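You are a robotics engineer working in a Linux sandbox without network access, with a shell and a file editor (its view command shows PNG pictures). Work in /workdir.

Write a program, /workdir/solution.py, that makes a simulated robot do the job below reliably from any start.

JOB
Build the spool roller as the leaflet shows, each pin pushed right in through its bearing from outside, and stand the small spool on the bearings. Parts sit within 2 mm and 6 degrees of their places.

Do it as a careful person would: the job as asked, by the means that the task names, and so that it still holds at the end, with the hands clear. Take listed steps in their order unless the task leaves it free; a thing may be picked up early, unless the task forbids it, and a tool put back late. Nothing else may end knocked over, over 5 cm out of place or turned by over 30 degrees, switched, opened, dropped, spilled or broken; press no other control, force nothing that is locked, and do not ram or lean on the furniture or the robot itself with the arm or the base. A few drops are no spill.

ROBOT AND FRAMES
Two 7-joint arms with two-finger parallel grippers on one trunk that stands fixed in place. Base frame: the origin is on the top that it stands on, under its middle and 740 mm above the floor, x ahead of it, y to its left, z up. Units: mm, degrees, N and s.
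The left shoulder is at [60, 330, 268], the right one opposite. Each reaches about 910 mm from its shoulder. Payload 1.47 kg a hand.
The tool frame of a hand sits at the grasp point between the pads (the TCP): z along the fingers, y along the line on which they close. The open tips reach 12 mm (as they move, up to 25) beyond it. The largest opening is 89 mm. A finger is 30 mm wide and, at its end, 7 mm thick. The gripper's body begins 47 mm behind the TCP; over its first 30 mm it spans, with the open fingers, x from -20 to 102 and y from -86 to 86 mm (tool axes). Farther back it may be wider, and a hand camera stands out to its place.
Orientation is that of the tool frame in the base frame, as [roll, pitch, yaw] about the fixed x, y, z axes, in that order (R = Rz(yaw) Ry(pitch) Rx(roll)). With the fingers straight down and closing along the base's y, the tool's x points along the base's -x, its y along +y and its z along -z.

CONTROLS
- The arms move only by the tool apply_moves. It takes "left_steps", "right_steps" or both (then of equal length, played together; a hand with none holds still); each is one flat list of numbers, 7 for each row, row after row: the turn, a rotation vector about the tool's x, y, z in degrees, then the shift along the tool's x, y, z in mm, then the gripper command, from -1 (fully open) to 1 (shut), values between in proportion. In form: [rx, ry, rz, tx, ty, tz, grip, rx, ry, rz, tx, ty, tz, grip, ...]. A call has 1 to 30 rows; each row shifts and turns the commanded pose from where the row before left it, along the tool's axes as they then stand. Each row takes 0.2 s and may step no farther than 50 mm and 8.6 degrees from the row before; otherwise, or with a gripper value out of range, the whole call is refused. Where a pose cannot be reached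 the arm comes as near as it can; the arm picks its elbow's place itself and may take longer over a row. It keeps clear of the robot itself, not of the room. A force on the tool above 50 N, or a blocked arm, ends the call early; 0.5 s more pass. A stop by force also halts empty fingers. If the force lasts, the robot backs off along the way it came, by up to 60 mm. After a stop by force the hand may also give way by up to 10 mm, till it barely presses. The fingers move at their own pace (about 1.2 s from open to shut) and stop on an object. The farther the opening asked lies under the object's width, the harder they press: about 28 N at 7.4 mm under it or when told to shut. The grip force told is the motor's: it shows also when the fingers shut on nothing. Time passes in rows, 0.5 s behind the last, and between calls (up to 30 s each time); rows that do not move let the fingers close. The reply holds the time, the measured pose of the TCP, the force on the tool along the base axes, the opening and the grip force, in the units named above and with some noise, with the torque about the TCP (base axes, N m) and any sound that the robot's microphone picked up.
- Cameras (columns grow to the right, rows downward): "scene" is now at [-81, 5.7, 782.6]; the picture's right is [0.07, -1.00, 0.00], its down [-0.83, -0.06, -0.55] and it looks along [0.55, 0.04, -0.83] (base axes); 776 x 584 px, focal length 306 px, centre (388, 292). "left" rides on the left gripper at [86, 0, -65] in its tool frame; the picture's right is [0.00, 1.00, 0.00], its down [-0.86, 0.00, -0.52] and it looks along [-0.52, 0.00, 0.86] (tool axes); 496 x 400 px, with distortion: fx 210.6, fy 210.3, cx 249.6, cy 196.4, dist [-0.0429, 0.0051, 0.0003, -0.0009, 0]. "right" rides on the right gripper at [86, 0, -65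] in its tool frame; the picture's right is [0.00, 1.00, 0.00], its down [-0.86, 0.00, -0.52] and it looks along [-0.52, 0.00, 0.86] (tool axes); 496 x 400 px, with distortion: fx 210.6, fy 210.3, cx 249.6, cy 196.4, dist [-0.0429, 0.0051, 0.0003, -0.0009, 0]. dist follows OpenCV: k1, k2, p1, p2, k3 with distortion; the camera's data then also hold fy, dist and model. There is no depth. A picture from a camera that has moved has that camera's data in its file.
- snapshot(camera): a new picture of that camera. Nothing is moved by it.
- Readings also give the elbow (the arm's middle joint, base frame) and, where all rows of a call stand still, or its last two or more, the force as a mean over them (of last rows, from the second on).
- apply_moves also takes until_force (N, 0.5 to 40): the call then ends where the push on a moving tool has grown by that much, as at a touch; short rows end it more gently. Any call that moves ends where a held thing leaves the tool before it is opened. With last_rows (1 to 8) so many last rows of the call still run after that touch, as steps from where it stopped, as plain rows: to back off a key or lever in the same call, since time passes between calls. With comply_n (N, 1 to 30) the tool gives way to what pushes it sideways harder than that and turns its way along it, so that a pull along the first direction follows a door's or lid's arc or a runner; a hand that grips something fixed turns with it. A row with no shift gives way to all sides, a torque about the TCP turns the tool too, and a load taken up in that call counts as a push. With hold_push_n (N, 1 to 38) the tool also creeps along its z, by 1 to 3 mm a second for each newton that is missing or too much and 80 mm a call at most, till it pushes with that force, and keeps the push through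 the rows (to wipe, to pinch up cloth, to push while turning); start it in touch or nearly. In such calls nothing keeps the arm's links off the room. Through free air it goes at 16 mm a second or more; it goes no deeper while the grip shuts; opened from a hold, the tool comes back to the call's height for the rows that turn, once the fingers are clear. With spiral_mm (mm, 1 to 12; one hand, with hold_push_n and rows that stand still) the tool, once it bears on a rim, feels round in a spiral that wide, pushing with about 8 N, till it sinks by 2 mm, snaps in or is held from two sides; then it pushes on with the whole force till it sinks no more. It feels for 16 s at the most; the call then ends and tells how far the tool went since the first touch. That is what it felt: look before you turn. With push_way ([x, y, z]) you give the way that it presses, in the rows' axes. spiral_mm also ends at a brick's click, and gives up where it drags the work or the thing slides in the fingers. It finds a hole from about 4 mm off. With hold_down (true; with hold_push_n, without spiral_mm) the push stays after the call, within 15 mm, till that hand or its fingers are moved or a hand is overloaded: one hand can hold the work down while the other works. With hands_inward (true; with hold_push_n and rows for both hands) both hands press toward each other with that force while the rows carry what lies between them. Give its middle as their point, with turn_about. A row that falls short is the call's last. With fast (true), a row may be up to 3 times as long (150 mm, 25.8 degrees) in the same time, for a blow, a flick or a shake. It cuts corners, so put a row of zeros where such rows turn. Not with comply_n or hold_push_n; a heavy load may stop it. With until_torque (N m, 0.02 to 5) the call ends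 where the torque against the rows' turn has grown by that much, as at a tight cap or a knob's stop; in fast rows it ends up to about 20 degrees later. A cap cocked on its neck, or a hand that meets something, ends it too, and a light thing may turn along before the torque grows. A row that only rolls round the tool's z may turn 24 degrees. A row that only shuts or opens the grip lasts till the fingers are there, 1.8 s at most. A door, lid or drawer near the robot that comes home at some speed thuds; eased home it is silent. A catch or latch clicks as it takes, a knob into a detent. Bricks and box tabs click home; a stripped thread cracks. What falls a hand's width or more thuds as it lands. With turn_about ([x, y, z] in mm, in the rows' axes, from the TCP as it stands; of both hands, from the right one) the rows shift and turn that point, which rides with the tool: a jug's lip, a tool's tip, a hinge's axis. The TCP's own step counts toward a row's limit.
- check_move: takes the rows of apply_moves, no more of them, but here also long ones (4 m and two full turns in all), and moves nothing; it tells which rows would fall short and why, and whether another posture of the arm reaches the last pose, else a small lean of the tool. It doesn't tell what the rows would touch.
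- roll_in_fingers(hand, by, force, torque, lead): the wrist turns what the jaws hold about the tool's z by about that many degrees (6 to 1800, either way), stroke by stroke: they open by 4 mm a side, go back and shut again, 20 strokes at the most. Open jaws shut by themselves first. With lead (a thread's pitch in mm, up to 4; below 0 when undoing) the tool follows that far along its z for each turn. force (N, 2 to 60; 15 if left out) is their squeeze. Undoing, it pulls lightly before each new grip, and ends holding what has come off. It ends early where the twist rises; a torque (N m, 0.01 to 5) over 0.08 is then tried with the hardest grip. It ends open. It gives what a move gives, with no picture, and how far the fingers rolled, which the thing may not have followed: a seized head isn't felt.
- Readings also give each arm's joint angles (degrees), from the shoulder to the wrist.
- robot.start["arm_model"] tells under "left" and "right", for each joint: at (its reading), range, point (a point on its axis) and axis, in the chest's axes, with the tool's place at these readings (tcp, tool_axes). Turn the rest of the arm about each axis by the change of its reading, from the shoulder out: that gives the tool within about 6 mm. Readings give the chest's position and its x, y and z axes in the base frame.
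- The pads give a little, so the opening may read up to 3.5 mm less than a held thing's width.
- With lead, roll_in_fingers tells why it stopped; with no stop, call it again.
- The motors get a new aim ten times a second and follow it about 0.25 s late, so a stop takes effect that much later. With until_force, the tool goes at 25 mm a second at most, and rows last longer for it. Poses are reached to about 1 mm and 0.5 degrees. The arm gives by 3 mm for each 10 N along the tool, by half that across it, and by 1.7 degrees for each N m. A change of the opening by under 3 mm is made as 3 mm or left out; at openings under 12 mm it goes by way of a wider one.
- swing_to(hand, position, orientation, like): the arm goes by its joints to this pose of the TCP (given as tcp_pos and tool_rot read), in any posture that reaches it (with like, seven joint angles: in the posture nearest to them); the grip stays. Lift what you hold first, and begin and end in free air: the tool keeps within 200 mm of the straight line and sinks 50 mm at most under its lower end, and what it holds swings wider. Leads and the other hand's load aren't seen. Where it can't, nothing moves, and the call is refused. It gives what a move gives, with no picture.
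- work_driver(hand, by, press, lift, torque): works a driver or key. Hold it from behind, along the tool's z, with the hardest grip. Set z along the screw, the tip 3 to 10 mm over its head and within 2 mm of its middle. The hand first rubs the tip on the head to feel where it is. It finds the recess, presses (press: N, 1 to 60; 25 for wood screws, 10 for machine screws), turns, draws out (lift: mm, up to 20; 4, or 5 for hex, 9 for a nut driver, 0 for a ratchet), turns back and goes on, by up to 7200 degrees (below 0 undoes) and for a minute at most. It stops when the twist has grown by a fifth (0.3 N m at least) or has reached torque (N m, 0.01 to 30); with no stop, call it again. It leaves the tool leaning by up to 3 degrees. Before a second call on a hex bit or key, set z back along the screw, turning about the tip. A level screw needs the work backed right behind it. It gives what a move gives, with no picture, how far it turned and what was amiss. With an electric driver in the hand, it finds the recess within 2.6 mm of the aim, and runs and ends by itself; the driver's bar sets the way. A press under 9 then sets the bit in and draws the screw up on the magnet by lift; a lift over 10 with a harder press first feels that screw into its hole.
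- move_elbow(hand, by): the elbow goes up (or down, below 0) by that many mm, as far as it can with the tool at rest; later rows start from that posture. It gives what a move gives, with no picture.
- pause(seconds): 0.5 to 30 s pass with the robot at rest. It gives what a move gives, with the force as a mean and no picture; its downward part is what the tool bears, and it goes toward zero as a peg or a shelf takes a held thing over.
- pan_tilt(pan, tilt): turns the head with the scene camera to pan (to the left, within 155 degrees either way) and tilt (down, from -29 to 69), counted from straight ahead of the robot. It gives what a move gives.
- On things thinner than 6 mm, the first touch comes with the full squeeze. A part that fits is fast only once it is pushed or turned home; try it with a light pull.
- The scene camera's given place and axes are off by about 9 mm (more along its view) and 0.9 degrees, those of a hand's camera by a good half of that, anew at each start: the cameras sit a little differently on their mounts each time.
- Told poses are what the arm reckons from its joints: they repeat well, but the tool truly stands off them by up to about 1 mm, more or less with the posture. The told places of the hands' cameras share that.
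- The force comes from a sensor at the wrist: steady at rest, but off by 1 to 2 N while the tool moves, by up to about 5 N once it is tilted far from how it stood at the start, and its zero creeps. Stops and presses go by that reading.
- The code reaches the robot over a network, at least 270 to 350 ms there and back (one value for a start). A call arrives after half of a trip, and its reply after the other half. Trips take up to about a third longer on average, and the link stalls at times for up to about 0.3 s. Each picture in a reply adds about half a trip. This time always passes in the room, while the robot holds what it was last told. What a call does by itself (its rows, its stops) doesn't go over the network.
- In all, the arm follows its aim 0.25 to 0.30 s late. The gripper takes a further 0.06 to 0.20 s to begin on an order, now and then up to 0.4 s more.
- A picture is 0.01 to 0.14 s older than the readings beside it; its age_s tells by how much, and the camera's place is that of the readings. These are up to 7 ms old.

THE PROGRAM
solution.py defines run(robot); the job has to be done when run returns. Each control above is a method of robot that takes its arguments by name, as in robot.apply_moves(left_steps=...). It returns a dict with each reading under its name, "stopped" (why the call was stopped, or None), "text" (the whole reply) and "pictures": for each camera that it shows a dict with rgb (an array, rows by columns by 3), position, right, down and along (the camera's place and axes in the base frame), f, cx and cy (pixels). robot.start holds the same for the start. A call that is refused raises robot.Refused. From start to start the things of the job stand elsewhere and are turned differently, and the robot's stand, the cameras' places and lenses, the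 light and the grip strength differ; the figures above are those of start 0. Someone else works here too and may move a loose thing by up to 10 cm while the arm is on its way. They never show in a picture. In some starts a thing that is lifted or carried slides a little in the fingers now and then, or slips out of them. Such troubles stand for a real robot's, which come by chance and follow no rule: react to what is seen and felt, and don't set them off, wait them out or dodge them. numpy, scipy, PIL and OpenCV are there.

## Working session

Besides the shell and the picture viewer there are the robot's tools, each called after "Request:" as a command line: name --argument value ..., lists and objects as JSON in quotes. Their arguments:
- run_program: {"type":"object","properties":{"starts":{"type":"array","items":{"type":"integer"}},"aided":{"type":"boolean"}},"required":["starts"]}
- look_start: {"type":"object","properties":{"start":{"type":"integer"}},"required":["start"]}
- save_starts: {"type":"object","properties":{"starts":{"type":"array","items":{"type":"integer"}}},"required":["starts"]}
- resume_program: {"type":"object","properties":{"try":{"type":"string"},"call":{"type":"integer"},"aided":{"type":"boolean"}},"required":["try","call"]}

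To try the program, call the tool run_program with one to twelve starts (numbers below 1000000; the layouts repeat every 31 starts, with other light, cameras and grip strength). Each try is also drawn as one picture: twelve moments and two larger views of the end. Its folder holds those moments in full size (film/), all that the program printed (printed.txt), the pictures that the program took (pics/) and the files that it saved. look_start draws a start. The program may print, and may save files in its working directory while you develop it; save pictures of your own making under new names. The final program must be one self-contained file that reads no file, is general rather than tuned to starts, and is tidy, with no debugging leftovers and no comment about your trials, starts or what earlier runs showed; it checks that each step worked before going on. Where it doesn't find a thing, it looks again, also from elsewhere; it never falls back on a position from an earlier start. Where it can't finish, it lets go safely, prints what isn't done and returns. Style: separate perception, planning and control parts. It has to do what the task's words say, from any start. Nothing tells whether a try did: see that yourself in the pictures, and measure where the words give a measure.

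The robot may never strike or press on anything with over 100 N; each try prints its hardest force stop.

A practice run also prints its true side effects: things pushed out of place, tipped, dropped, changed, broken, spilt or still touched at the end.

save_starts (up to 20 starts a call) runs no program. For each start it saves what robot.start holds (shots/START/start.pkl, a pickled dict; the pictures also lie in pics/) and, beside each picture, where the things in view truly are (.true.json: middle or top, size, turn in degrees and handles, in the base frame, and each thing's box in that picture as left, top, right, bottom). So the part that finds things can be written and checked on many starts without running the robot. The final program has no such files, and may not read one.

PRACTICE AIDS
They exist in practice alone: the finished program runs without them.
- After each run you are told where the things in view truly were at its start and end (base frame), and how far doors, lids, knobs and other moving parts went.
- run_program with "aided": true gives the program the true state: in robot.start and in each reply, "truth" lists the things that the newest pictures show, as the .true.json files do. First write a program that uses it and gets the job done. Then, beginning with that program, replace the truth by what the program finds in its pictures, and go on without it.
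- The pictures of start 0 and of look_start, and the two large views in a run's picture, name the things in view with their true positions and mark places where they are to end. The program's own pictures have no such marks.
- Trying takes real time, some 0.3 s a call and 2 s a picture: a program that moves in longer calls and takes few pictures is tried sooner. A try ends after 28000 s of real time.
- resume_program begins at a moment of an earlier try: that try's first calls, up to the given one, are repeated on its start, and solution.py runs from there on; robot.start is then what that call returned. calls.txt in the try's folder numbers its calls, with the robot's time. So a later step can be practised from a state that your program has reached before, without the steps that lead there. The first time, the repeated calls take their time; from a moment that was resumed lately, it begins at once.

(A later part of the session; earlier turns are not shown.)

```bash
cd /workdir; cat src/d_find.py
```

```text
# ======================================================================================
# Perception: finding the things
# ======================================================================================

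class Overlay:
    """Rates how well a shape's silhouette covers one mask and is surrounded by another."""

    def __init__(self, picture, shape, inside, outside):
        self.picture, self.shape = picture, shape
        self.weights = inside.astype(np.float32) - (outside & ~inside)

    def sums(self, pose):
        """Weight and area of the silhouette, and of a band around it."""
        body = self.picture.silhouette(self.shape, pose).view(np.uint8)
        left, top, width, height = cv2.boundingRect(body)
        band = max(2, round(np.sqrt(width * height) / 18))
        window = np.s_[max(top - band, 0):top + height + band, max(left - band, 0):left + width + band]
        body, weights = body[window], self.weights[window]
        around = cv2.dilate(body, np.ones((2 * band + 1,) * 2, np.uint8)) - body
        known = abs(weights)
        return [float((values * area).sum()) for area in (body, around) for values in (weights, known)]

    def score(self, pose):
        body, _, around, _ = self.sums(pose)
        return body - 1.5 * around

    def match(self, pose):
        """1 where the silhouette is filled and stands out all round, 0 where it doesn't stand out."""
        body, body_area, around, around_area = self.sums(pose)
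        return (body / (body_area + 10) - around / (around_area + 10)) / 2

    def slide(self, pose, step, radius):
        """Slides and turns the shape on the table, in ever finer steps, to where it scores best."""
        best, finest = self.score(pose), step / 12
        for _ in range(60):
            centre, angle = shift(*pose[:3, 3]), np.degrees(step / radius)
            tried = [shift(step * x, step * y) @ pose for x, y in ((1, 0), (-1, 0), (0, 1), (0, -1))]
            tried += [centre @ turn('z', way * angle) @ inv(centre) @ pose for way in (1, -1)]
            scores = [self.score(other) for other in tried]
            if max(scores) > best:
                best, pose = max(scores), tried[int(np.argmax(scores))]
            elif step > finest:
                step /= 2
            else:
                break
        return pose

    def search(self, seeds, step, radius, keep):
        """The best pose that grows out of the likeliest seeds, or None."""
        seeds = sorted(seeds, key=self.match, reverse=True)[:keep]
        return max((self.slide(seed, step, radius) for seed in seeds), key=self.match, default=None)


def spots(picture, mask, z, pitch):
    """Places on a grid over the table, at height z, that show inside a mask."""
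    xs, ys = np.meshgrid(np.arange(0, 900, pitch), np.arange(-700, 700, pitch))
    points = np.c_[xs.ravel(), ys.ravel(), np.full(xs.size, z)]
    pixels = picture.project(points).round().astype(int)
    shown = picture.holds(pixels, 0) & (moved(inv(picture.pose), points)[:, 2] > 20)
    return points[shown][mask[pixels[shown, 1], pixels[shown, 0]], :2]


def table_top(picture):
    """The part of a picture that the table's wood spans."""
    wood = cv2.morphologyEx(picture.colours['wood'].view(np.uint8), cv2.MORPH_OPEN, np.ones((15, 15), np.uint8))
    if not wood.any():
        return wood.view(bool)
    return cv2.fillConvexPoly(wood, cv2.convexHull(cv2.findNonZero(wood)), 1).view(bool)


class Kind:
    """How a large thing on the table is told: its shape and size, its colours, and those around it."""

    def __init__(self, shape, radius, own, around, marker=None, levels=(0.0,), period=180, least_match=0.65):
        self.shape, self.radius, self.levels, self.period = shape, radius, levels, period
        self.own, self.around, self.marker, self.least_match = own, around, marker or own, least_match

    def overlay(self, picture, free):
        return Overlay(picture, self.shape, picture.mask(self.own) & free, picture.mask(self.around) & free)

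    def search(self, picture, free):
        """Looks all over the free part of a picture; gives a rough pose and how well it matches."""
        overlay, marks = self.overlay(picture, free), picture.mask(self.marker) & free & table_top(picture)
        z = self.levels[0]
        seeds = [upright(x, y, yaw, z) for x, y in spots(picture, marks, 1.5 * z + 5, self.radius / 5)
                 for yaw in range(0, self.period, 20)]
        pose = overlay.search(seeds, self.radius / 6, self.radius, 12)
        return pose, (0.0 if pose is None else overlay.match(pose))

    def measure(self, picture, rough, screens=()):
        """The exact pose near a rough one, or None where the picture doesn't bear it out."""
        overlay, seeds = self.overlay(picture, picture.free_of(screens)), []
        for z in self.levels:
            level = upright(*rough[:2, 3], heading(rough), z)
            slid = overlay.slide(level, self.radius / 8, self.radius)
            seeds += [(level, 5), (slid, 5), (slid, 2)] + [(slid @ shift(x, y), 4) for x, y in circle(0, 0, 3.5, 6)]
        fits = [fit_pose(picture, self.shape, seed, (5, 5, 1, 0.3, 0.3, 3), (reach, min(reach, 3), 2, 2, 1.5),
                         picture.screens() + list(screens), self.radius / 50) for seed, reach in seeds]
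        pose, support = max(fits, key=lambda fit: fit[1] + overlay.match(fit[0]))
        LOG(self, support, overlay.match(pose), pose)
        return pose if support > 0.55 and overlay.match(pose) > 0.5 else None

    def locate(self, picture, near, screens=()):
        """The exact pose, looked for near the last one and then all over the picture; or None."""
        pose = None if near is None else self.measure(picture, near, screens)
        if pose is None:
            rough, match = self.search(picture, picture.free_of(screens))
            pose = self.measure(picture, rough, screens) if match > 0.5 else None
        return None if pose is None else self.turned_like(pose, near)

    def turned_like(self, pose, former):
        """Of the two poses in which a symmetrical thing looks the same, the one nearer to its former pose."""
        turned_round = former is not None and abs(wrap(heading(pose) - heading(former))) > self.period / 2
        return pose @ turn('z', 180) if turned_round else pose


BASE_KIND = Kind(BASE, 75, 'teal', 'wood cream grey')
TRAY_KIND = Kind(TRAY, 150, 'grey orange black', 'wood cream', marker='grey')
SPOOL_KIND = Kind(SPOOL, 60, 'purple black', 'wood cream grey', marker='purple',
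                  levels=(SPOOL_REST_Z, SPOOL_RADIUS, SPOOL_SEATED_Z), least_match=0.55)
LEAFLET_KIND = Kind(LEAFLET, 220, 'grey cream black teal purple', 'wood', period=360, least_match=0.6)


def camera_mount(pictures):
    """Where a hand's camera truly sits, told by two views of the open fingers that agree; or None."""
    fits = []
    for picture in pictures:
        fingers = Sighting(picture, finger_shape(picture.opening), lambda v: inv(twist(v) @ CAMERA_MOUNT),
                           outline_only=True)
        values = fit_edges([fingers], (6, 6, 6, 0.6, 0.6, 0.6), (20, 16, 12, 8, 5, 3, 2, 1.5))
        LOG('mount', fingers.support, values)
        if fingers.support > 0.68:
            fits.append(values)
    agreed = [(a + b) / 2 for a, b in itertools.combinations(fits, 2) if abs(a - b).max() < 0.5]
    return twist(np.mean(agreed, 0)) @ CAMERA_MOUNT if agreed else None


def table_outline(picture):
    """The table's outline in the base frame, from the wood that shows near the robot."""
    wood = cv2.morphologyEx(picture.colours['wood'].view(np.uint8), cv2.MORPH_OPEN, np.ones((9, 9), np.uint8))
    places = picture.on_level(np.argwhere(wood)[::5, ::-1], 0)[:, :2] if wood.any() else np.zeros((0, 2))
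    places = places[norm(places, axis=1) < 1000]
    return cv2.convexHull(places.astype(np.float32))[:, 0] if len(places) > 100 else None


def pins_side_down(picture, tray):
    """The tray's pose, turned so that the pins lie on its -y side."""
    orange = np.argwhere(picture.colours['orange'] & picture.silhouette(TRAY, tray))[:, ::-1]
    side = moved(inv(tray), picture.on_level(orange, PIN_REST_Z))[:, 1].mean() if len(orange) else 0
    return tray @ turn('z', 180) if side > 0 else tray


# ======================================================================================
# Perception: the bearings and the pins
# ======================================================================================

def bearing_likeness(picture, centres, axes):
    """How much a black seal between two steel rings shows on the near face of each supposed bearing."""
    sight = unit(picture.pose[:3, 3] - centres)
    facing, across = (sight * axes).sum(1, keepdims=True), unit(np.cross(axes, sight))
    faces = centres + axes * np.sign(facing) * BEARING_WIDTH / 2
    spokes = np.array(circle(0, 0, 1, 12)) @ np.stack([across, np.cross(axes, across)], 1)
    inner, seal, outer = (picture.sample(picture.brightness, picture.project(faces[:, None] + radius * spokes))
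                          for radius in (5.0, 7.8, 10.6))
    contrast = np.clip(inner - seal, -0.3, 0.6) + np.clip(outer - seal, -0.3, 0.6)
    return contrast.mean(1) / 1.2 * np.minimum(2.5 * abs(facing[:, 0]), 1)


def pin_likeness(picture, centres, axes):
    """How well orange fills the outline of each supposed pin, and ends there."""
    sight = unit(picture.pose[:3, 3] - centres)
    facing, across = abs((sight * axes).sum(1))[:, None, None], unit(np.cross(axes, sight))[:, None]
    onward = np.cross(sight[:, None], across)
    stations = np.array([(along, side * radius) for side in (-1, 1) for along, radius in
                         ((-12, 7.7), (-7, 7.7), (-2, 7.7), (8, 3.8), (14, 3.8), (20, 3.8))])[:, :, None]
    ends = np.array(2 * [(-HEAD_LENGTH, -7.7), (SHAFT_LENGTH, 1)])[:, :, None]

    def orange(gap):
        flanks = stations[:, 0] * axes[:, None] + (stations[:, 1] + gap * np.sign(stations[:, 1])) * across
        tips = ends[:, 0] * axes[:, None] + (ends[:, 1] * facing + gap * np.sign(ends[:, 1])) * onward
        points = centres[:, None] + np.concatenate([flanks, tips], 1)
        return picture.sample(picture.orangeness, picture.project(points)).mean(1)

    return orange(-1.7) - orange(1.7)


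def seal_marks(picture):
    """Narrow dark lines."""
    return cv2.morphologyEx(picture.brightness, cv2.MORPH_BLACKHAT, np.ones((7, 7))) * ~picture.mask('teal orange')


class SmallPart:
    """How a pin or a bearing is told in any attitude.

    Its state is x, y, z and the azimuth and elevation of its axis; axis turns the x axis onto that one."""

    def __init__(self, name, shape, axis, marks, likeness, least_fit):
        self.name, self.shape, self.axis = name, shape, axis
        self.marks, self.likeness, self.least_fit = marks, likeness, least_fit

    def pose(self, state):
        x, y, z, azimuth, elevation = state
        return upright(x, y, azimuth, z) @ turn('y', -elevation) @ self.axis

    def rate(self, pictures, states, shunned):
        azimuth, elevation = np.radians(states[:, 3:].T)
        axes = np.c_[np.cos(elevation) * np.cos(azimuth), np.cos(elevation) * np.sin(azimuth), np.sin(elevation)]
        scores = np.mean([self.likeness(picture, states[:, :3], axes) for picture in pictures], 0)
        for pose in shunned:
            scores[norm(states[:, :3] - pose[:3, 3], axis=1) < 7] = 0
        return scores

    def search(self, pictures, middle, spread, count, shunned=()):
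        """The likeliest state around a given one, away from some poses; and how like the part it looks."""
        random, spread = np.random.default_rng(0), np.array(spread, float)
        states = middle + spread * random.uniform(-1, 1, (count, 5))
        for scale in 1, 0.7, 0.5, 0.3, 0.2, 0.1:
            scores = self.rate(pictures, states, shunned)
            best = states[np.argsort(-scores)[:round(2 + 50 * scale)]]
            steps = scale * np.minimum(spread, (2.5, 2.5, 3, 20, 20)) * random.normal(size=(15, len(best), 5))
            states = np.vstack([best, *np.clip(best + steps, middle - 1.3 * spread, middle + 1.3 * spread)])
        x, y, z, azimuth, elevation = best[0]
        if abs(elevation) > 90:
            azimuth, elevation = azimuth + 180, wrap(180 - elevation)
        return np.array([x, y, z, azimuth, elevation]), float(scores.max())

    def refine(self, pictures, state, spread, screens=()):
        """The state nearby that lays the part's edges on those of the pictures, and the share that fits."""
        sightings = [Sighting(picture, self.shape, lambda v, view=inv(picture.pose): view @ self.pose(state + v),
                              picture.screens() + list(screens), 0.7) for picture in pictures]
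        return state + fit_edges(sightings, spread, (3, 2, 1.5)), np.mean([s.support for s in sightings])

    def suspects(self, picture, free, shunned):
        """Where a wide picture may show such a part, as (likeness, place) pairs."""
        for pose in shunned:
            free = free & ~cv2.dilate(picture.silhouette(self.shape, pose).view(np.uint8), np.ones((7, 7))).view(bool)
        marks = cv2.GaussianBlur(self.marks(picture) * free, (0, 0), 4)
        peaks = np.argwhere((marks == cv2.dilate(marks, np.ones((15, 15)))) & (marks > 0.12))[:, ::-1]
        places = picture.on_level(peaks, 13) if len(peaks) else np.zeros((0, 3))
        return [(self.search([picture], np.r_[place, 0, 0], (10, 10, 8, 180, 90), 3000, shunned)[1], place)
                for place in places if norm(place - picture.pose[:3, 3]) < 330]

    def measure(self, pictures, place, bench):
        """The state of the stray part near a place, from pictures taken round it; or None."""
        fits = []
        for elevation in -70, -35, 0, 35, 70:
            rough, likeness = self.search(pictures, np.r_[place[:2], 21, 0, elevation], (14, 14, 15, 180, 20), 8000,
                                          bench.placed(self))
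            fits.append((*self.refine(pictures, rough, (1.5, 1.5, 1.5, 4, 4), [(BASE, bench.base)]), likeness))
        state, support, likeness = max(fits, key=lambda fit: fit[1] + fit[2])
        LOG('stray', likeness, support, state)
        if likeness + support < self.least_fit:
            return None
        state[4] = next((level for level, within in ((0, 4), (90, 10), (-90, 10)) if abs(state[4] - level) < within),
                        state[4])
        floor, *_, top = bench.floor_at(state[:3])
        if abs(state[4]) == 90:
            state[3] = heading(floor)
        gap = self.shape.lowest(self.pose(state)) - top
        state[2] -= gap if gap < 1.5 else 0
        return state


BEARINGS = SmallPart('bearing', BEARING, turn('z', -90), seal_marks, bearing_likeness, 0.95)
PINS = SmallPart('pin', PIN, np.eye(4), lambda picture: picture.orangeness, pin_likeness, 1.25)


def pocketed_bearing(picture, pose):
    """The pose of a pocket's bearing where its black seal shows; or None."""
    light, face = picture.smooth.mean(2), np.sign((inv(pose) @ picture.pose)[1, 3]) * BEARING_WIDTH / 2
    seal = ring(arc(0, 0, 7.8, 15, 165, 11), 1, face)
    shifts = np.array(list(itertools.product(range(-3, 4), range(-5, 6), [0])))
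    dark = picture.sample(light, picture.project(moved(pose, seal + shifts[:, None]))).mean(1).min()
    floor = ring(circle(0, 0, 27, 16), 2, TRAY_FLOOR - BEARING_REST_Z)
    share = dark / np.median(picture.sample(light, picture.project(moved(pose, floor[None]))))
    LOG('pocket', share)
    return pose if share < 0.44 else None


def measure_pocketed_bearing(picture, rough):
    """A bearing's exact pose across its pocket, seen along the row; or None."""
    fits = [fit_pose(picture, POCKETED_BEARING, rough @ shift(y=y), (1, 2, 0, 0, 0, 1), (3, 2, 1.5), spacing=0.7)
            for y in np.arange(-4.5, 5, 1.5)]
    pose, support = max(fits, key=lambda fit: fit[1])
    LOG('bearing', support, inv(rough) @ pose)
    return rough @ shift(y=(inv(rough) @ pose)[1, 3]) if support > 0.5 else None


def racked_pin(picture, rough):
    """The pose of the pin that lies on its rest; or None."""
    state, likeness = PINS.search([picture], np.r_[rough[:3, 3], heading(rough), 0], (5, 5, 0, 6, 0), 500)
    state, support = PINS.refine([picture], state, (2, 2, 0, 3, 0))
    LOG('racked pin', likeness, support, inv(rough) @ PINS.pose(state))
    return PINS.pose(state) if likeness > 0.6 and support > 0.5 else None


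def measure_held_pin(picture, held):
    """The pin's pose in the tool frame, anew where its two ends show that it has slid."""
    pose = picture.tool @ held
    head, tip = picture.project(moved(pose, [(-HEAD_LENGTH, 0, 0), (SHAFT_LENGTH, 0, 0)]))
    way, steps = unit(tip - head), np.arange(-30, norm(tip - head) + 20, 0.25)
    lines = head + steps[:, None] * way + np.array([-1.5, 0, 1.5])[:, None, None] * way[::-1] * (1, -1)
    profile = picture.sample(picture.smooth, lines).mean(0)
    orange = np.log((profile[:, 0] + 8) / (profile[:, 1] + 8)) > 0.36
    slope = norm(np.roll(profile, 2, 0) - np.roll(profile, -2, 0), axis=1)
    middle, ends = np.searchsorted(steps, norm(tip - head) / 2), []
    for side in (-1, 1):
        run = int(np.argmin(orange[middle::side]))
        near_end = np.clip(middle + side * np.arange(run - 24, run + 8), 0, len(steps) - 1)
        ends.append(steps[near_end[slope[near_end].argmax()]])
    slides = np.array([shift(z=z) for z in np.arange(-10, 10, 0.25)])[:, None] @ [
        turn('y', pitch) for pitch in np.arange(-25, 25, 0.5)]
    slides = slides.reshape(-1, 4, 4)
    tried = pose @ slides
    spans = (picture.project(np.vstack(PIN.corners) @ tried[:, :3, :3].swapaxes(1, 2) + tried[:, None, :3, 3])
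             - head) @ way
    misfit = norm(np.c_[spans.min(1), spans.max(1)] - ends, axis=1)
    slide = slides[misfit.argmin()]
    LOG('held pin', misfit.min(), slide, moved(slide, (SHAFT_LENGTH, 0, 0))[2])
    slid = abs(moved(slide, (SHAFT_LENGTH, 0, 0))[2]) > 2.2 or norm(rotation_vector(slide)) > 4
    return held @ slide if slid and orange[middle] and misfit.min() < 2 else held


def measure_spool(picture, guess, held):
    """The pose of the spool near a guess, in the fingers or free of them; or None."""
    spread = (3, 0.5, 3, 1, 0, 1) if held else (3, 3, 3, 3, 0, 3)
    fits = [fit_pose(picture, SPOOL, shift(z=-slide) @ guess, spread, (8, 5, 3, 2, 1.5), picture.screens()[:1], 1.5)
            for slide in (range(0, 45, 7) if held else [0])]
    pose, support = max(fits, key=lambda fit: fit[1])
    LOG('spool fit', held, support, inv(guess) @ pose)
    return pose if support > 0.55 else None


def has_bearing(picture, base, fork):
    """Whether a steel rim shows in a fork's slot, with nothing lying across the cheeks."""
    def share(names, points):
        pixels = picture.project(moved(base @ bearing_seat(fork), points[None]))
        return picture.sample(picture.mask(names).astype(np.float32), pixels).mean()

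    rim = np.vstack([ring(arc(0, 0, BEARING_RADIUS, 60, 120, 9), 1, y) for y in (-1.5, 0, 1.5)])
    cheeks = [ring([(x, y) for x in range(-8, 9, 2)], 2, CHEEK_TOP - AXLE_Z) for y in (-8.5, 8.5)]
    LOG('teal in slot', fork, share('teal black', rim), min(share('teal', top) for top in cheeks))
    return share('teal black', rim) < 0.5 < min(share('teal', top) for top in cheeks)


def pin_standout(picture, base, fork):
    """How far a fork's pin has still to go, or None where there is no pin."""
    seat, orange = base @ pin_seat(fork), picture.colours['orange'].astype(np.float32)
    along = np.arange(0, 45, 0.25)
    lines = np.array([[(-x, y, z) for x in along] for y, z in arc(0, 0, HEAD_WIDTH / 2, 50, 130, 5)])
    shown = picture.sample(orange, picture.project(moved(seat, lines))).mean(0) > 0.5
    if shown.sum() < 4 * 8:
        return None
    fits = [fit_pose(picture, PIN, seat @ shift(-standout), (1, 0.3, 0.3, 8, 1, 1), (2, 1.5, 1.5),
                     picture.screens() + [(BASE, base)], 0.7)
            for standout in (along[shown].max() - HEAD_LENGTH, 0, 2, 4, 6)]
    fits = [(support, float(-(inv(seat) @ pose)[0, 3])) for pose, support in fits]
    support, standout = max((support * (shown[abs(along - standout - HEAD_LENGTH / 2) < 6].mean() > 0.6), standout)
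                            for support, standout in fits)
    LOG('standout', fork, along[shown].max() - HEAD_LENGTH, support, np.array([-standout, 0]))
    return standout if support > 0.48 else None


# ======================================================================================
# Perception: what is known of the bench
# ======================================================================================

class Bench:
    """What is known of the things on the table; a pose is None until the thing has been seen."""

    KINDS = {'leaflet': LEAFLET_KIND, 'base': BASE_KIND, 'spool': SPOOL_KIND, 'tray': TRAY_KIND}

    def __init__(self):
        self.leaflet = self.base = self.spool = self.spool_tray = self.tray = self.outline = None
        self.unsure = set(self.KINDS)    # the things that have to be looked for
        self.bearings = set()    # the forks that have their bearing
        self.pins = {}           # for each fork with a pin, how far that has still to go
        self.stock = {BEARINGS: {}, PINS: {}}    # the poses of the parts on the tray, by their place in the row
        self.misses = Counter()  # how often a part could not be taken from its place on the tray
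        self.lost_at = None      # where a part last left the fingers
        self.correction = None   # the shift that makes up for how far the scene camera is off

    def missing(self):
        return [name for name in self.KINDS if name in self.unsure]

    def survey(self, picture, names):
        """Looks for the named things in a picture of the whole table."""
        free = picture.free_of()
        for name, kind in self.KINDS.items():
            if name in names:
                pose, match = kind.search(picture, free)
                LOG(name, match, pose)
                if match > kind.least_match:
                    pose = pins_side_down(picture, pose) if name == 'tray' else pose
                    pose = self.correction @ pose if self.correction is not None and picture.tool is None else pose
                    setattr(self, name, kind.turned_like(pose, getattr(self, name)))
                    self.unsure.discard(name)
            if name not in self.unsure:
                free &= ~picture.silhouette(kind.shape, getattr(self, name))
        if self.spool is not None and self.spool_tray is None:
            self.spool_tray = shift(z=-self.spool[2, 3]) @ self.spool
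        if self.outline is None:
            self.outline = table_outline(picture)

    def correct(self, error):
        """Takes out the shift by which the scene camera is off."""
        self.correction = shift(*error)
        for name in ('leaflet', 'spool', 'spool_tray', 'tray'):
            setattr(self, name, self.correction @ getattr(self, name))
        if self.outline is not None:
            self.outline = self.outline + np.float32(error)

    def see_base(self, picture):
        """Measures the base in a hand's picture; tells how far it is from where it was thought, or None."""
        base = BASE_KIND.locate(picture, self.base, [(LEAFLET, self.leaflet), (SPOOL, self.spool)])
        if base is None:
            self.unsure.add('base')
            return None
        surprise, self.base = apart(base, self.base) + abs(wrap(heading(base) - heading(self.base))), base
        return surprise

    def see_forks(self, pictures):
        """Reads the forks' state off pictures from above, with the base's +y side taken to the left."""
        if abs(heading(self.base)) > 90:
            self.base = self.base @ turn('z', 180)
        views = list(itertools.product(pictures, FORKS))
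        self.bearings = {fork for picture, fork in views if has_bearing(picture, self.base, fork)}
        standouts = [(fork, pin_standout(picture, self.base, fork)) for picture, fork in views]
        self.pins = {fork: standout for fork, standout in standouts if standout is not None}

    def see_stock(self, picture):
        """Reads off which parts are in their places on the tray; one that was missed twice counts as a stray."""
        for part, places, found in (BEARINGS, POCKETS, pocketed_bearing), (PINS, RESTS, racked_pin):
            poses = {k: found(picture, self.tray @ place) for k, place in enumerate(places) if self.misses[part, k] < 2}
            self.stock[part] = {k: pose for k, pose in poses.items() if pose is not None}

    def placed(self, part):
        """The poses of those bearings or pins that are in the roller or in their places on the tray."""
        seats = ([bearing_seat(fork) for fork in self.bearings] if part is BEARINGS else
                 [pin_seat(fork) @ shift(-standout) for fork, standout in self.pins.items()])
        return [self.base @ seat for seat in seats] + list(self.stock[part].values())

    def suspects(self, part, picture):
        """The places on the table where a wide picture may show a stray part."""
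        free = picture.free_of([(LEAFLET, self.leaflet), (SPOOL, self.spool)])
        return [(likeness, place) for likeness, place in part.suspects(picture, free, self.placed(part))
                if self.inside_table(place[None])[0] > 20]

    def floors(self):
        """The flat things that a small part may lie on, as pose, half length, half width and top."""
        flats = ((self.base, 75, 43, PLATE_TOP), (self.tray, 130, 100, TRAY_FLOOR),
                 (self.spool_tray, 100, 80, TRAY_FLOOR), (np.eye(4), 2000, 2000, 0.0))
        return [flat for flat in flats if flat[0] is not None]

    def floor_at(self, place):
        return next(flat for flat in self.floors() if (abs(moved(inv(flat[0]), place)[:2]) < flat[1:3]).all())

    def inside_table(self, places):
        """How far places lie inside the table's edge."""
        if self.outline is None:
            return np.full(len(places), 1000.0)
        return np.array([cv2.pointPolygonTest(self.outline, (float(x), float(y)), True) for x, y, _ in places])
```

```bash
cd /workdir; cat src/e_plan.py
```

```text
# ======================================================================================
# Planning: postures and routes
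# ======================================================================================

ELBOWS = np.array([0, 45, -45, 90, -90, 150, -150])
AMPLE_ROOM = 30.0


class Block:
    """An obstacle: a box, or a drum about its y axis."""

    def __init__(self, pose, half, drum=False):
        self.inverse, self.half, self.drum = inv(pose), np.array(half, float), drum

    def distance(self, points):
        x, y, z = np.moveaxis(abs(moved(self.inverse, points)), -1, 0)
        local = np.stack([np.hypot(x, z), y, 0 * z] if self.drum else [x, y, z], -1)
        return norm(np.maximum(local - self.half, 0), axis=-1)


class Balls:
    """An obstacle made of balls: the other arm."""

    def __init__(self, centres, radii):
        self.centres, self.radii = centres, radii

    def distance(self, points):
        return (norm(points[..., None, :] - self.centres, axis=-1) - self.radii).min(-1)


def column(x, y, radius, height):
    return Block(shift(x, y) @ turn('x', 90), (radius, height, 0), drum=True)


def is_spool(load):
    return load is not None and load[0] is SPOOL


def hand_balls(opening, load=None):
    """Balls (x, y, z, radius) that wrap a hand and its load, in its tool frame."""
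    fingers = [(0, side * (opening / 2 + out), z, radius) for side in (-1, 1)
               for out, z, radius in ((3, 8, 17), (10, -20, 21))]
    links = [(0, side * (opening / 4 + 40), -55, 25) for side in (-1, 1)]
    body = [(0, -18, -85, 38), (0, 18, -85, 38), (0, 0, -120, 45), (0, 0, -160, 45), (0, 0, -205, 48),
            (0, 0, -247, 52)]
    camera = [(80, 0, -70, 32), (50, 0, -105, 32)]
    held = [] if load is None else [(*load[1][:3, 3], SPOOL_RADIUS + 3 if is_spool(load) else SHAFT_LENGTH)]
    return np.array(fingers + links + body + camera + held, float)


class Chain:
    """An arm's kinematics; all methods work on many postures at once."""

    def __init__(self, start, side):
        model = start['arm_model'][side]
        chest = frame(start['chest position'], np.array(start['chest axes']).T)
        self.outward = 1 if side == 'left' else -1
        self.zero, self.limits = np.array(model['at']), np.array(model['range'])
        self.points, self.axes = moved(chest, model['point']), unit(np.array(model['axis']) @ chest[:3, :3].T)
        self.tool = chest @ frame(model['tcp'], Rotation.from_matrix(np.array(model['tool_axes']).T).as_matrix())
        self.pedestal = column(*self.points[0, :2], 63, self.points[0, 2] + 30)

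    def forward(self, joints):
        """The tool's poses, and each joint's point and axis."""
        angles, link, points, axes = np.radians(joints - self.zero), np.eye(4)[None], [], []
        for point, axis, angle in zip(self.points, self.axes, angles.T[:, :, None, None]):
            cross, step = np.cross(np.eye(3), axis), np.tile(np.eye(4), (len(joints), 1, 1))
            step[:, :3, :3] += np.sin(angle) * cross + (1 - np.cos(angle)) * (cross @ cross)
            step[:, :3, 3] = point - step[:, :3, :3] @ point
            link = link @ step
            points.append(link[:, :3, :3] @ point + link[:, :3, 3])
            axes.append(link[:, :3, :3] @ axis)
        return link @ self.tool, np.stack(points, 1), np.stack(axes, 1)

    def solve(self, goals, joints, elbows=None):
        """Postures for the goals near the given ones, nan for none; elbows sets how far out the elbow stands."""
        joints, lever = np.array(joints, float), 200.0
        outward = unit(np.cross((0, 0, self.outward), goals[:, :3, 3] - self.points[0]))
        for _ in range(18):
            tool, points, axes = self.forward(joints)
            spin = np.cross(tool[:, :3, :3], goals[:, :3, :3], axis=1).sum(2) / 2
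            error = np.c_[goals[:, :3, 3] - tool[:, :3, 3], lever * spin]
            slopes = np.dstack([np.cross(axes, tool[:, None, :3, 3] - points), lever * axes])
            if elbows is not None:
                sideways = (np.cross(axes, points[:, 3:4] - points) * outward[:, None]).sum(2) * (np.arange(7) < 3)
                error = np.c_[error, elbows - ((points[:, 3] - points[:, 0]) * outward).sum(1)]
                slopes = np.dstack([slopes, sideways])
            step = np.linalg.solve(slopes @ slopes.swapaxes(1, 2) + 50 * np.eye(7), slopes @ error[..., None])[..., 0]
            joints += np.degrees(step * np.minimum(1, 0.35 / (abs(step).max(1, keepdims=True) + 1e-9)))
        return np.where(norm(error[:, :6], axis=1, keepdims=True) < 1, joints, np.nan)

    def postures(self, goals, elbows):
        """Elbow-up postures for the goals."""
        way = goals[:, :3, 3] - self.points[0]
        azimuth = np.degrees(np.arctan2(way[:, 1], way[:, 0]))
        roll = np.degrees(np.arctan2(goals[:, 1, 0], goals[:, 0, 0])) - azimuth
        seeds, swivels = np.tile([0.0, 0, 0, 120, 0, 60, 0], (len(goals), 1)), 50 * np.tanh(elbows / 60)
        seeds[:, 0], seeds[:, 1] = -self.outward * azimuth - swivels, 10 + abs(elbows) / 5
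        seeds[:, 2], seeds[:, 6] = swivels, self.outward * roll
        return wrap(self.solve(goals, seeds, elbows) - self.limits.mean(1)) + self.limits.mean(1)

    def balls(self, joints, hand):
        """Centres and radii of the balls that wrap the arm; those of the hand come first."""
        tool, points, axes = self.forward(joints)
        shoulder, elbow, wrist = points[:, 0], points[:, 3], points[:, 5]
        upward, inward = unit(points[:, 2] - shoulder), -self.outward * axes[:, 1]
        upper = ((0, 77, 62), (50, 80, 61), (100, 70, 60), (150, 35, 58), (200, 0, 55))
        limb = [(shoulder + along * upward + aside * inward, radius) for along, aside, radius in upper]
        limb += [(elbow + share * (wrist - elbow), 70 - 15 * share) for share in np.linspace(0, 1, 5)]
        centres = hand[:, :3] @ tool[:, :3, :3].swapaxes(1, 2) + tool[:, None, :3, 3]
        return (np.concatenate([centres, np.stack([centre for centre, _ in limb], 1)], 1),
                np.r_[hand[:, 3], [radius for _, radius in limb]])

    def room(self, joints, hand, blocks, leaving=False):
        """How far postures keep from obstacles, the table, the arm's pedestal, the joints' limits and the full stretch.

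        When leaving the first posture, a part of the limb that comes no nearer than it is there has room enough."""
        centres, radii = self.balls(joints, hand)
        gaps = np.array([block.distance(centres) - radii for block in blocks])
        if leaving:
            limb = gaps[..., len(hand):]
            limb[limb > limb[:, :1] - 2] = AMPLE_ROOM
        own = (self.pedestal.distance(centres) - radii)[:, :len(hand)].min(1)
        height = (centres[..., 2] - radii)[:, len(hand):].min(1) - TAB_TOP
        limits = 2.5 * np.minimum(joints - self.limits[:, 0], self.limits[:, 1] - joints).min(1)
        shoulder, elbow, wrist = self.forward(joints)[1].swapaxes(0, 1)[[0, 3, 5]]
        slack = norm(elbow - shoulder, axis=1) + norm(wrist - elbow, axis=1) - norm(wrist - shoulder, axis=1)
        return np.nan_to_num(np.min([gaps.min((0, 2)), height, own, limits, slack], 0), nan=-1000)

    def rate(self, paths, hand, blocks):
        """For each path of tool poses and each place of the elbow: the merit, and the postures along it."""
        goals, elbows = np.repeat(paths, len(ELBOWS), 0).swapaxes(0, 1), np.tile(ELBOWS, len(paths))
        postures = [self.postures(goals[0], elbows)]
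        for goal in goals[1:]:
            postures.append(self.solve(goal, postures[-1]))
        room = np.min([self.room(joints, hand, blocks) for joints in postures], 0)
        merits = np.minimum(room, AMPLE_ROOM) - abs(elbows) / 30 - np.nan_to_num(postures[0][:, 2] / 45) ** 2
        return merits.reshape(len(paths), -1), np.stack(postures, 1).reshape(len(paths), len(ELBOWS), -1, 7)

    def routes(self, start, end, hand, blocks):
        """Ways from one posture to another: straight up, over by the joints, straight down.

        Gives (lift at the start, lift at the end, joints above the end), the best first."""
        lifts = np.array([0, 40, 90, 150, 220, 300])
        above = [self.solve(np.array([shift(z=lift) @ self.forward(joints[None])[0][0] for lift in lifts]),
                            np.tile(joints, (len(lifts), 1))) for joints in (start, end)]
        ways = []
        for up, down in itertools.product(range(len(lifts)), repeat=2):
            room = self.room(np.linspace(above[0][up], above[1][down], 24), hand, blocks, leaving=True).min()
            ways.append((min(room, AMPLE_ROOM) - (lifts[up] + lifts[down]) / 60, room, up, down))
        return [(lifts[up], lifts[down], above[1][down]) for _, room, up, down in sorted(ways, reverse=True)
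                if room > 0]


# ======================================================================================
# Planning: where the hands and the base go
# ======================================================================================

def corner_grip(lean):
    """A hand that leans about the line on which it closes, with the lower corner of its pads at the origin."""
    return turn('y', lean) @ FINGERS_DOWN @ shift(-np.sign(lean) * FINGER_HALF_WIDTH, 0, -PAD_REACH)


# The tool's pose in the frame of the thing that it grips.
BASE_GRIP, BASE_GRIP_WIDTH = shift(z=42) @ FINGERS_DOWN, 62.0
BEARING_GRIP = shift(z=26.5) @ FINGERS_DOWN
PIN_GRIP = upright(-17, 0, 180, 19.4) @ FINGERS_DOWN
SPOOL_GRIP = shift(z=47) @ FINGERS_DOWN
# Across a bearing's rim with the corners of the pads: takes it when it lies flat, and still lets it into a fork.
RIM_GRIP = shift(0, -2.3, -1) @ turn('x', -90) @ turn('z', 90) @ corner_grip(-68)
FINGER_PLAYS = (8, 4)    # how much wider than a stray part the fingers open
SEARCH_OPENING = 60.0
# The edge of the shut finger tips that does the pressing, in the tool frame.
PRESS_EDGE = shift(-FINGER_HALF_WIDTH, 0, 24.7)
PRESS_LEAN, BACKING_LEAN = 15, 22
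# At its work pose the base has its y side +1 toward the left arm and -1 toward the right one.
OWN_SIDE = {'left': 1, 'right': -1}
BASE_SWEEP, STIFF_LEVER, PARK_HEIGHT = 84.0, 520.0, 340.0
MAST = column(-10, 0, 40, 800)


def both_ways(tool):
    return [tool, tool @ turn('z', 180)]


def view_pose(target, yaw, height):
    """A tool pose from which the hand's camera has a place on the table well in view."""
    return upright(*target[:2], yaw, height) @ shift(-30) @ FINGERS_DOWN


def slant_view(target, yaw):
    """A tool pose from which the hand's camera looks slantwise at a place on the table, from near by."""
    return upright(*target[:2], yaw, 85) @ shift(20) @ FINGERS_DOWN


def press_pose(base, fork, distance, lean):
    """Shut fingers on a fork's axle line, that far outside its face, with the hand leaning outward."""
    edge = base @ pin_seat(fork) @ shift(-distance)
    return edge @ turn('z', 180) @ turn('y', lean) @ FINGERS_DOWN @ inv(PRESS_EDGE)


# A way to take a thing: its pose, the tool's pose in it, its width there, and whether it can be fitted like that.
Hold = namedtuple('Hold', 'place grip width fits cost', defaults=(True, 0.0))


def clearing_holds(place, stations, width):
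    """Holds from above, with the pads' ends or corners, across those stations of a part whose y axis lies level."""
    grips = [(shift(x, 0, z) @ FINGERS_DOWN, abs(x) / 6 + 1.5 * z) for x in (0, 7, -7, 12, -12) for z in (0, 4)]
    grips = [(grip @ shift(z=-PAD_REACH), cost) for grip, cost in grips]
    grips += [(corner_grip(lean), 2) for lean in (20, -20, 40, -40)]
    levelled = [upright(*at[:2, 3], heading(at @ turn('z', 90)) - 90, at[2, 3] - 2.3)
                for at in stations if abs(at[2, 1]) < 0.2]
    return [Hold(place, inv(place) @ at @ grip, width, False, cost) for at in levelled for grip, cost in grips]


def bearing_holds(pose):
    spun = [pose @ turn('y', spin) for spin in range(0, 360, 15)]
    grips = [(shift(x, 0, z) @ BEARING_GRIP, BEARING_WIDTH, abs(x) / 3 + z)
             for x, z in ((0, 0), (7, 0), (-7, 0), (0, 2.5))] + [(RIM_GRIP, 2 * BEARING_RADIUS, 3)]
    holds = [Hold(place, grip, width, True, cost)
             for at in spun for place in both_ways(at) for grip, width, cost in grips]
    return holds + clearing_holds(pose, [at @ turn('z', 90) for at in spun], 2 * BEARING_RADIUS)


def pin_holds(pose):
    holds = [Hold(pose, shift(x, 0, z) @ PIN_GRIP, HEAD_WIDTH, True, abs(x) / 2 + z)
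             for x in (0, 6, -3) for z in (0, 2.5)]
    on_head, on_shaft = (clearing_holds(pose, [pose @ shift(x) @ turn('x', roll) for roll in range(0, 360, 30)], width)
                         for x, width in ((-HEAD_LENGTH / 2, HEAD_WIDTH), (10, SHAFT_WIDTH)))
    head, pads = Block(pose @ shift(-HEAD_LENGTH / 2), (7, 7.5, 7.5)), finger_shape(SHAFT_WIDTH).wire(14)
    return holds + on_head + [hold for hold in on_shaft if head.distance(moved(hold.place @ hold.grip, pads)).min() > 1]


def laid_down(tool, load):
    """The tool's pose that lays its load on the table at the origin, much as it lay; a steep pin is leaned over."""
    shape, held = load
    rise = np.degrees(np.arcsin((tool @ held)[2, 0])) if shape is PIN else 0.0
    if abs(rise) > 25:
        tool = max((tool @ turn('y', lean) for lean in (45, -45)),
                   key=lambda leaned: leaned[2, 0] * 0.01 - abs((leaned @ held)[2, 0]))
    lowest = min(shape.lowest(tool @ held), finger_shape(HEAD_WIDTH).lowest(tool) - 0.5)
    return shift(*-(tool @ held)[:2, 3], -lowest) @ tool


class Planner:
    """Chooses postures and places that keep clear of what is on the bench."""

    def __init__(self, start, bench):
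        self.chains, self.bench = {side: Chain(start, side) for side in OWN_SIDE}, bench

    def obstacles(self, spool=True):
        """The tall things; the spool is left out for the hand that takes it."""
        bench, blocks = self.bench, [MAST]
        if bench.leaflet is not None:
            blocks.append(Block(bench.leaflet @ shift(0, -20.4, 132) @ turn('x', 60.8), (210, 151, 3)))
            blocks.append(Block(bench.leaflet @ shift(0, 65, 115) @ turn('x', 104), (142, 119, 3)))
        if bench.spool is not None and spool:
            blocks.append(Block(bench.spool, (SPOOL_RADIUS, SPOOL_WIDTH / 2, 0), drum=True))
        return blocks

    def rate(self, side, paths, opening, load=None, among=None):
        """Merits and postures for each path and each place of the elbow."""
        blocks = self.obstacles(not is_spool(load)) if among is None else among
        return self.chains[side].rate(paths, hand_balls(opening, load), blocks)

    def best_side(self, paths, opening, sides=('right', 'left'), among=None):
        """The arm that suits any of these paths best, the first one preferred, and its merit."""
        merits = [self.rate(side, paths, opening, among=among)[0].max() for side in sides]
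        best = int(np.argmax(merits - 12 * np.arange(len(sides))))
        return sides[best], merits[best]

    def body(self, side, postures, opening, load):
        """An arm in all these postures, as an obstacle."""
        centres, radii = self.chains[side].balls(postures, hand_balls(opening, load))
        return Balls(centres.reshape(-1, 3), np.tile(radii, len(postures)))

    def room(self, side, joints, opening, load, block):
        return self.chains[side].room(joints[None], hand_balls(opening, load), [block])[0]

    def routes(self, side, start, end, opening, load, other_arm):
        """Ways over the low things and round the tall ones and the other arm."""
        blocks = self.obstacles(not is_spool(load)) + [Block(np.eye(4), (2000, 2000, TAB_TOP)), other_arm]
        return self.chains[side].routes(start, end, hand_balls(opening, load), blocks)

    def clutter(self):
        """The low things that may stand in the fingers' way: the floors, and what rises from them."""
        bench = self.bench
        tray, base = bench.tray, bench.base
        walls = [Block(tray @ shift(y=side * 98), (130, 2, TRAY_RIM)) for side in (-1, 1)]
        walls += [Block(tray @ shift(side * 128), (2, 100, TRAY_RIM)) for side in (-1, 1)]
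        walls += [Block(tray @ pocket @ shift(z=-13.3), (14.5, 7, 10)) for pocket in POCKETS]
        walls += [Block(tray @ rest @ shift(14, 0, -7.5), (2.5, 5, 4)) for rest in RESTS]
        walls += [Block(base @ shift(x * FORK_X, y * SLOT_Y), (13, 12, CHEEK_TOP)) for x, y in FORKS]
        walls += [Block(base @ shift(y=side * 27.8), (12, 3.3, TAB_TOP)) for side in (-1, 1)]
        walls += [Block(pose, (BEARING_RADIUS, BEARING_WIDTH / 2, 0), drum=True) for pose in bench.placed(BEARINGS)]
        walls += [Block(pose @ shift(x), half) for pose in bench.placed(PINS)
                  for x, half in ((-7, (7, 7.5, 7.5)), (12, (12, 4, 4)))]
        return [Block(pose, half) for pose, *half in bench.floors()], walls

    def rate_holds(self, holds, play, fumbled):
        """Those holds that have room for fingers opened by so much more than the part, as (score, hold) pairs."""
        floors, walls = self.clutter()
        fingers = {width: np.vstack([gripper_screen(opening, 0).wire(14) for opening in (width, width + play)])
                   for width in {hold.width for hold in holds}}
        rated = []
        for hold in holds:
            tool, body = hold.place @ hold.grip, hand_balls(hold.width + play)[4:]
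            lean = np.degrees(np.arccos(np.clip(-tool[2, 2], -1, 1)))
            if lean > 70:
                continue
            points, centres = moved(tool, fingers[hold.width]), moved(tool, body[:, :3])
            room = min(3, *(5 * floor.distance(points).min() for floor in floors),
                       *(wall.distance(points).min() for wall in walls),
                       *((wall.distance(centres) - body[:, 3]).min() for wall in walls))
            misses = sum(apart(tool, other) < 5 and norm(rotation_vector(inv(tool) @ other)) < 20 for other in fumbled)
            if room > 0.3:
                rated.append((4 * room + 20 * (hold.fits and room > 1.2) - hold.cost - lean / 15 - 15 * misses, hold))
        return rated

    def pick_hold(self, holds, bonuses, fumbled):
        """The arm, the hold and the opening that suit a stray part best, or None; each arm has its bonus."""
        choices = []
        for play in FINGER_PLAYS:
            rated = self.rate_holds(holds, play, fumbled)
            paths = [[shift(z=height) @ hold.place @ hold.grip for height in (50, 0)] for _, hold in rated]
            for side, bonus in bonuses.items() if rated else ():
                choices += [(score + min(merit, 12) + bonus + 2 * play, side, hold, hold.width + play)
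                            for (score, hold), merit in zip(rated, self.rate(side, paths, 30)[0].max(1)) if merit > 0]
        best = max(choices, key=lambda choice: choice[0], default=None)
        LOG('holds', len(choices), *((best[0], best[1], best[2].grip, *best[2][2:], best[3]) if best else ()))
        return best and best[1:]

    def pick_stroke(self, shape, pose):
        """The tool's poses at both ends of a stroke of the shut fingers that pushes a part into the open; or None."""
        floors, walls = self.clutter()
        ground, *_, level = self.bench.floor_at(pose[:3, 3])
        top, tips, strokes = -shape.lowest(turn('x', 180) @ pose), gripper_screen(0, 0).wire(10), []
        for yaw in heading(ground) + np.arange(0, 360, 45):
            way = upright(*pose[:2, 3], yaw)
            course = moved(way, [(x, 0, pose[2, 3]) for x in range(0, 41, 4)])
            gaps = np.min([wall.distance(course) for wall in walls], 0)
            behind = -shape.lowest(turn('y', -90) @ inv(way) @ pose)
            for aside, z, (spin, half) in itertools.product(range(-3, 4), np.linspace(level + 1.5, top - 3, 7),
                                                            ((0, 15), (90, 7)) if gaps.min() > 3 else ()):
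                tools = [way @ upright(x - behind - half, aside, spin, z + tip_reach(0)) @ FINGERS_DOWN
                         for x in range(-4, 41, 11)]
                points = np.vstack([moved(tool, tips) for tool in tools])
                room = min(block.distance(points).min() for block in floors + walls)
                if room > 0.6:
                    strokes.append((4 * min(room, 2) + min(gaps[-1], 25) / 2 - z / 2 - abs(aside) / 2, tools[::4]))
        LOG('strokes', len(strokes))
        return max(strokes, key=lambda stroke: stroke[0])[1] if strokes else None

    def lookouts(self, near):
        """Places from which to search the table, those near a given one first."""
        grid = np.array([(x, y, 0.0) for x in range(150, 800, 150) for y in range(-600, 601, 150)])
        grid = grid[self.bench.inside_table(grid) > 70]
        return [near, near, *sorted(grid, key=lambda place: norm((place - near)[:2]))]

    def places_to_lay(self, side, tool, load):
        """Tool poses that lay a part taken at this pose where it has room and can be taken anew, the best first."""
        grid = np.array([(x, y, 0.0) for x in range(200, 720, 35) for y in range(-560, 561, 35)])
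        grid = grid[abs(norm((grid - self.chains[side].points[0])[:, :2], axis=1) - 470) < 230]
        from_base, from_old = norm(grid - self.bench.base[:3, 3], axis=1), norm(grid - tool[:3, 3], axis=1)
        scores = np.minimum(np.min([self.free_floor(grid), from_base - BASE_SWEEP - 20, from_old], 0), 70)
        scores -= from_base / 20
        spots = list(itertools.product(np.argsort(-scores)[:40], range(0, 360, 45)))
        places, laid = [upright(*grid[k, :2], yaw) for k, yaw in spots], laid_down(tool, load)
        if load[0] is PIN:
            anew, arms = upright(0, 0, heading(laid @ load[1]), HEAD_WIDTH / 2) @ PIN_GRIP, np.min
        else:
            anew, arms = shift(z=BEARING_WIDTH / 2) @ turn('x', 90) @ RIM_GRIP, np.max
        taking = arms([self.rate(arm, [[place @ anew] for place in places], 30)[0].max(1) for arm in OWN_SIDE], 0)
        laying = self.rate(side, [[place @ laid] for place in places], 30, load)[0].max(1)
        order = np.argsort(-scores[[k for k, _ in spots]] - np.clip(taking, -40, 15) - np.minimum(laying, 15))
        return [places[k] @ laid for k in order[:15]]

    def pick_pin(self, pins, needed):
        """The arm and the pin's index that go best together; arms whose side needs a pin come first."""
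        paths = [[shift(z=height) @ pin @ PIN_GRIP for height in (65, 0)] for pin in pins.values()]
        merits = {side: self.rate(side, paths, 30)[0].max(1) for side in OWN_SIDE}
        choices = [(min(merits[side][k], 15) + 10 * (side in needed) + 2 * (side == 'right')
                    - np.clip(merits[other][k], 0, 15) / 10, side, index)
                   for side, other in itertools.permutations(OWN_SIDE) for k, index in enumerate(pins)]
        return max(choices)[1:]

    def free_floor(self, places):
        """How far places on the table lie from the trays, the leaflet's foot and the table's edge."""
        bench = self.bench
        flats = ((bench.leaflet, (210, 97, 200)), (bench.tray, (130, 100, 200)), (bench.spool_tray, (100, 80, 200)))
        gaps = [Block(pose, half).distance(places) for pose, half in flats if pose is not None]
        return np.min(gaps + [bench.inside_table(places)], 0)

    def rate_work_poses(self, bases):
        """How much room both hands have to set and press the pins, and the base to be turned round.

        An arm presses the more weakly, the farther from its shoulder the pins' lines pass; that counts against it."""
        merits, levers = [self.free_floor(np.array(bases)[:, :3, 3]) - BASE_SWEEP + 10], []
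        for side, y in OWN_SIDE.items():
            levers.append(FORK_X - (inv(bases) @ np.r_[self.chains[side].points[0], 1])[:, 0])
            for x in (-1, 1):
                paths = [[shift(z=height) @ press_pose(base, (x, y), 28, PRESS_LEAN) for height in (50, 0)]
                         + [base @ pin_seat((x, y)) @ shift(-32) @ PIN_GRIP] for base in bases]
                merits.append(self.rate(side, paths, 15)[0].max(1))
        return np.min(merits, 0) - np.maximum(np.max(levers, 0) - STIFF_LEVER, 0) / 6

    def work_pose(self, base):
        """The nearest good place to build the roller, with the pins' axes running from arm to arm."""
        steps = [(x, y) for x, y in itertools.product(range(-60, 61, 30), range(-75, 76, 25)) if np.hypot(x, y) < 80]
        poses = [upright(base[0, 3] + x, base[1, 3] + y, yaw) for x, y in steps for yaw in range(-45, 46, 15)]
        merits = self.rate_work_poses(poses)
        costs = np.array([apart(pose, base) / 12 + abs(heading(pose)) / 10 for pose in poses])
        best = int(np.argmax(merits - costs))
        return poses[best], merits[best]

    def finger_views(self, side):
        """Tool poses in which a hand's camera sees the fingers against the table or a tray, away from the spool."""
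        bench = self.bench
        grid = np.array([(x, OWN_SIDE[side] * y, 0.0) for x in range(400, 641, 40) for y in range(-100, 401, 50)])
        scores = np.min([bench.inside_table(grid), Block(bench.leaflet, (210, 97, 0)).distance(grid),
                         norm(grid - bench.spool[:3, 3], axis=1) - 130], 0)
        return [upright(*grid[k, :2], yaw, 130) @ shift(60) @ turn('y', -45) @ FINGERS_DOWN
                for k, yaw in zip(np.argsort(-scores), OWN_SIDE[side] * np.array([-30, 0, -60, -15, -45, 15, -75, 30]))]

    def park_poses(self, side, shunned=()):
        """Places high up where a hand leaves the base and the scene camera's view free, and what to keep from."""
        poses = [shift(x, OWN_SIDE[side] * y, PARK_HEIGHT + z) @ FINGERS_DOWN
                 for z in (0, 80) for y in (380, 300, 460) for x in (440, 540)]
        blocks = [*self.obstacles(), *shunned]
        if self.bench.base is not None:
            blocks.append(column(*self.bench.base[:2, 3], 150, 480))
        merits = self.rate(side, [[pose] for pose in poses], FULL_OPENING, among=blocks)[0].max(1)
        return [pose for pose, merit in zip(poses, merits) if merit > merits.max() - 8], blocks
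```

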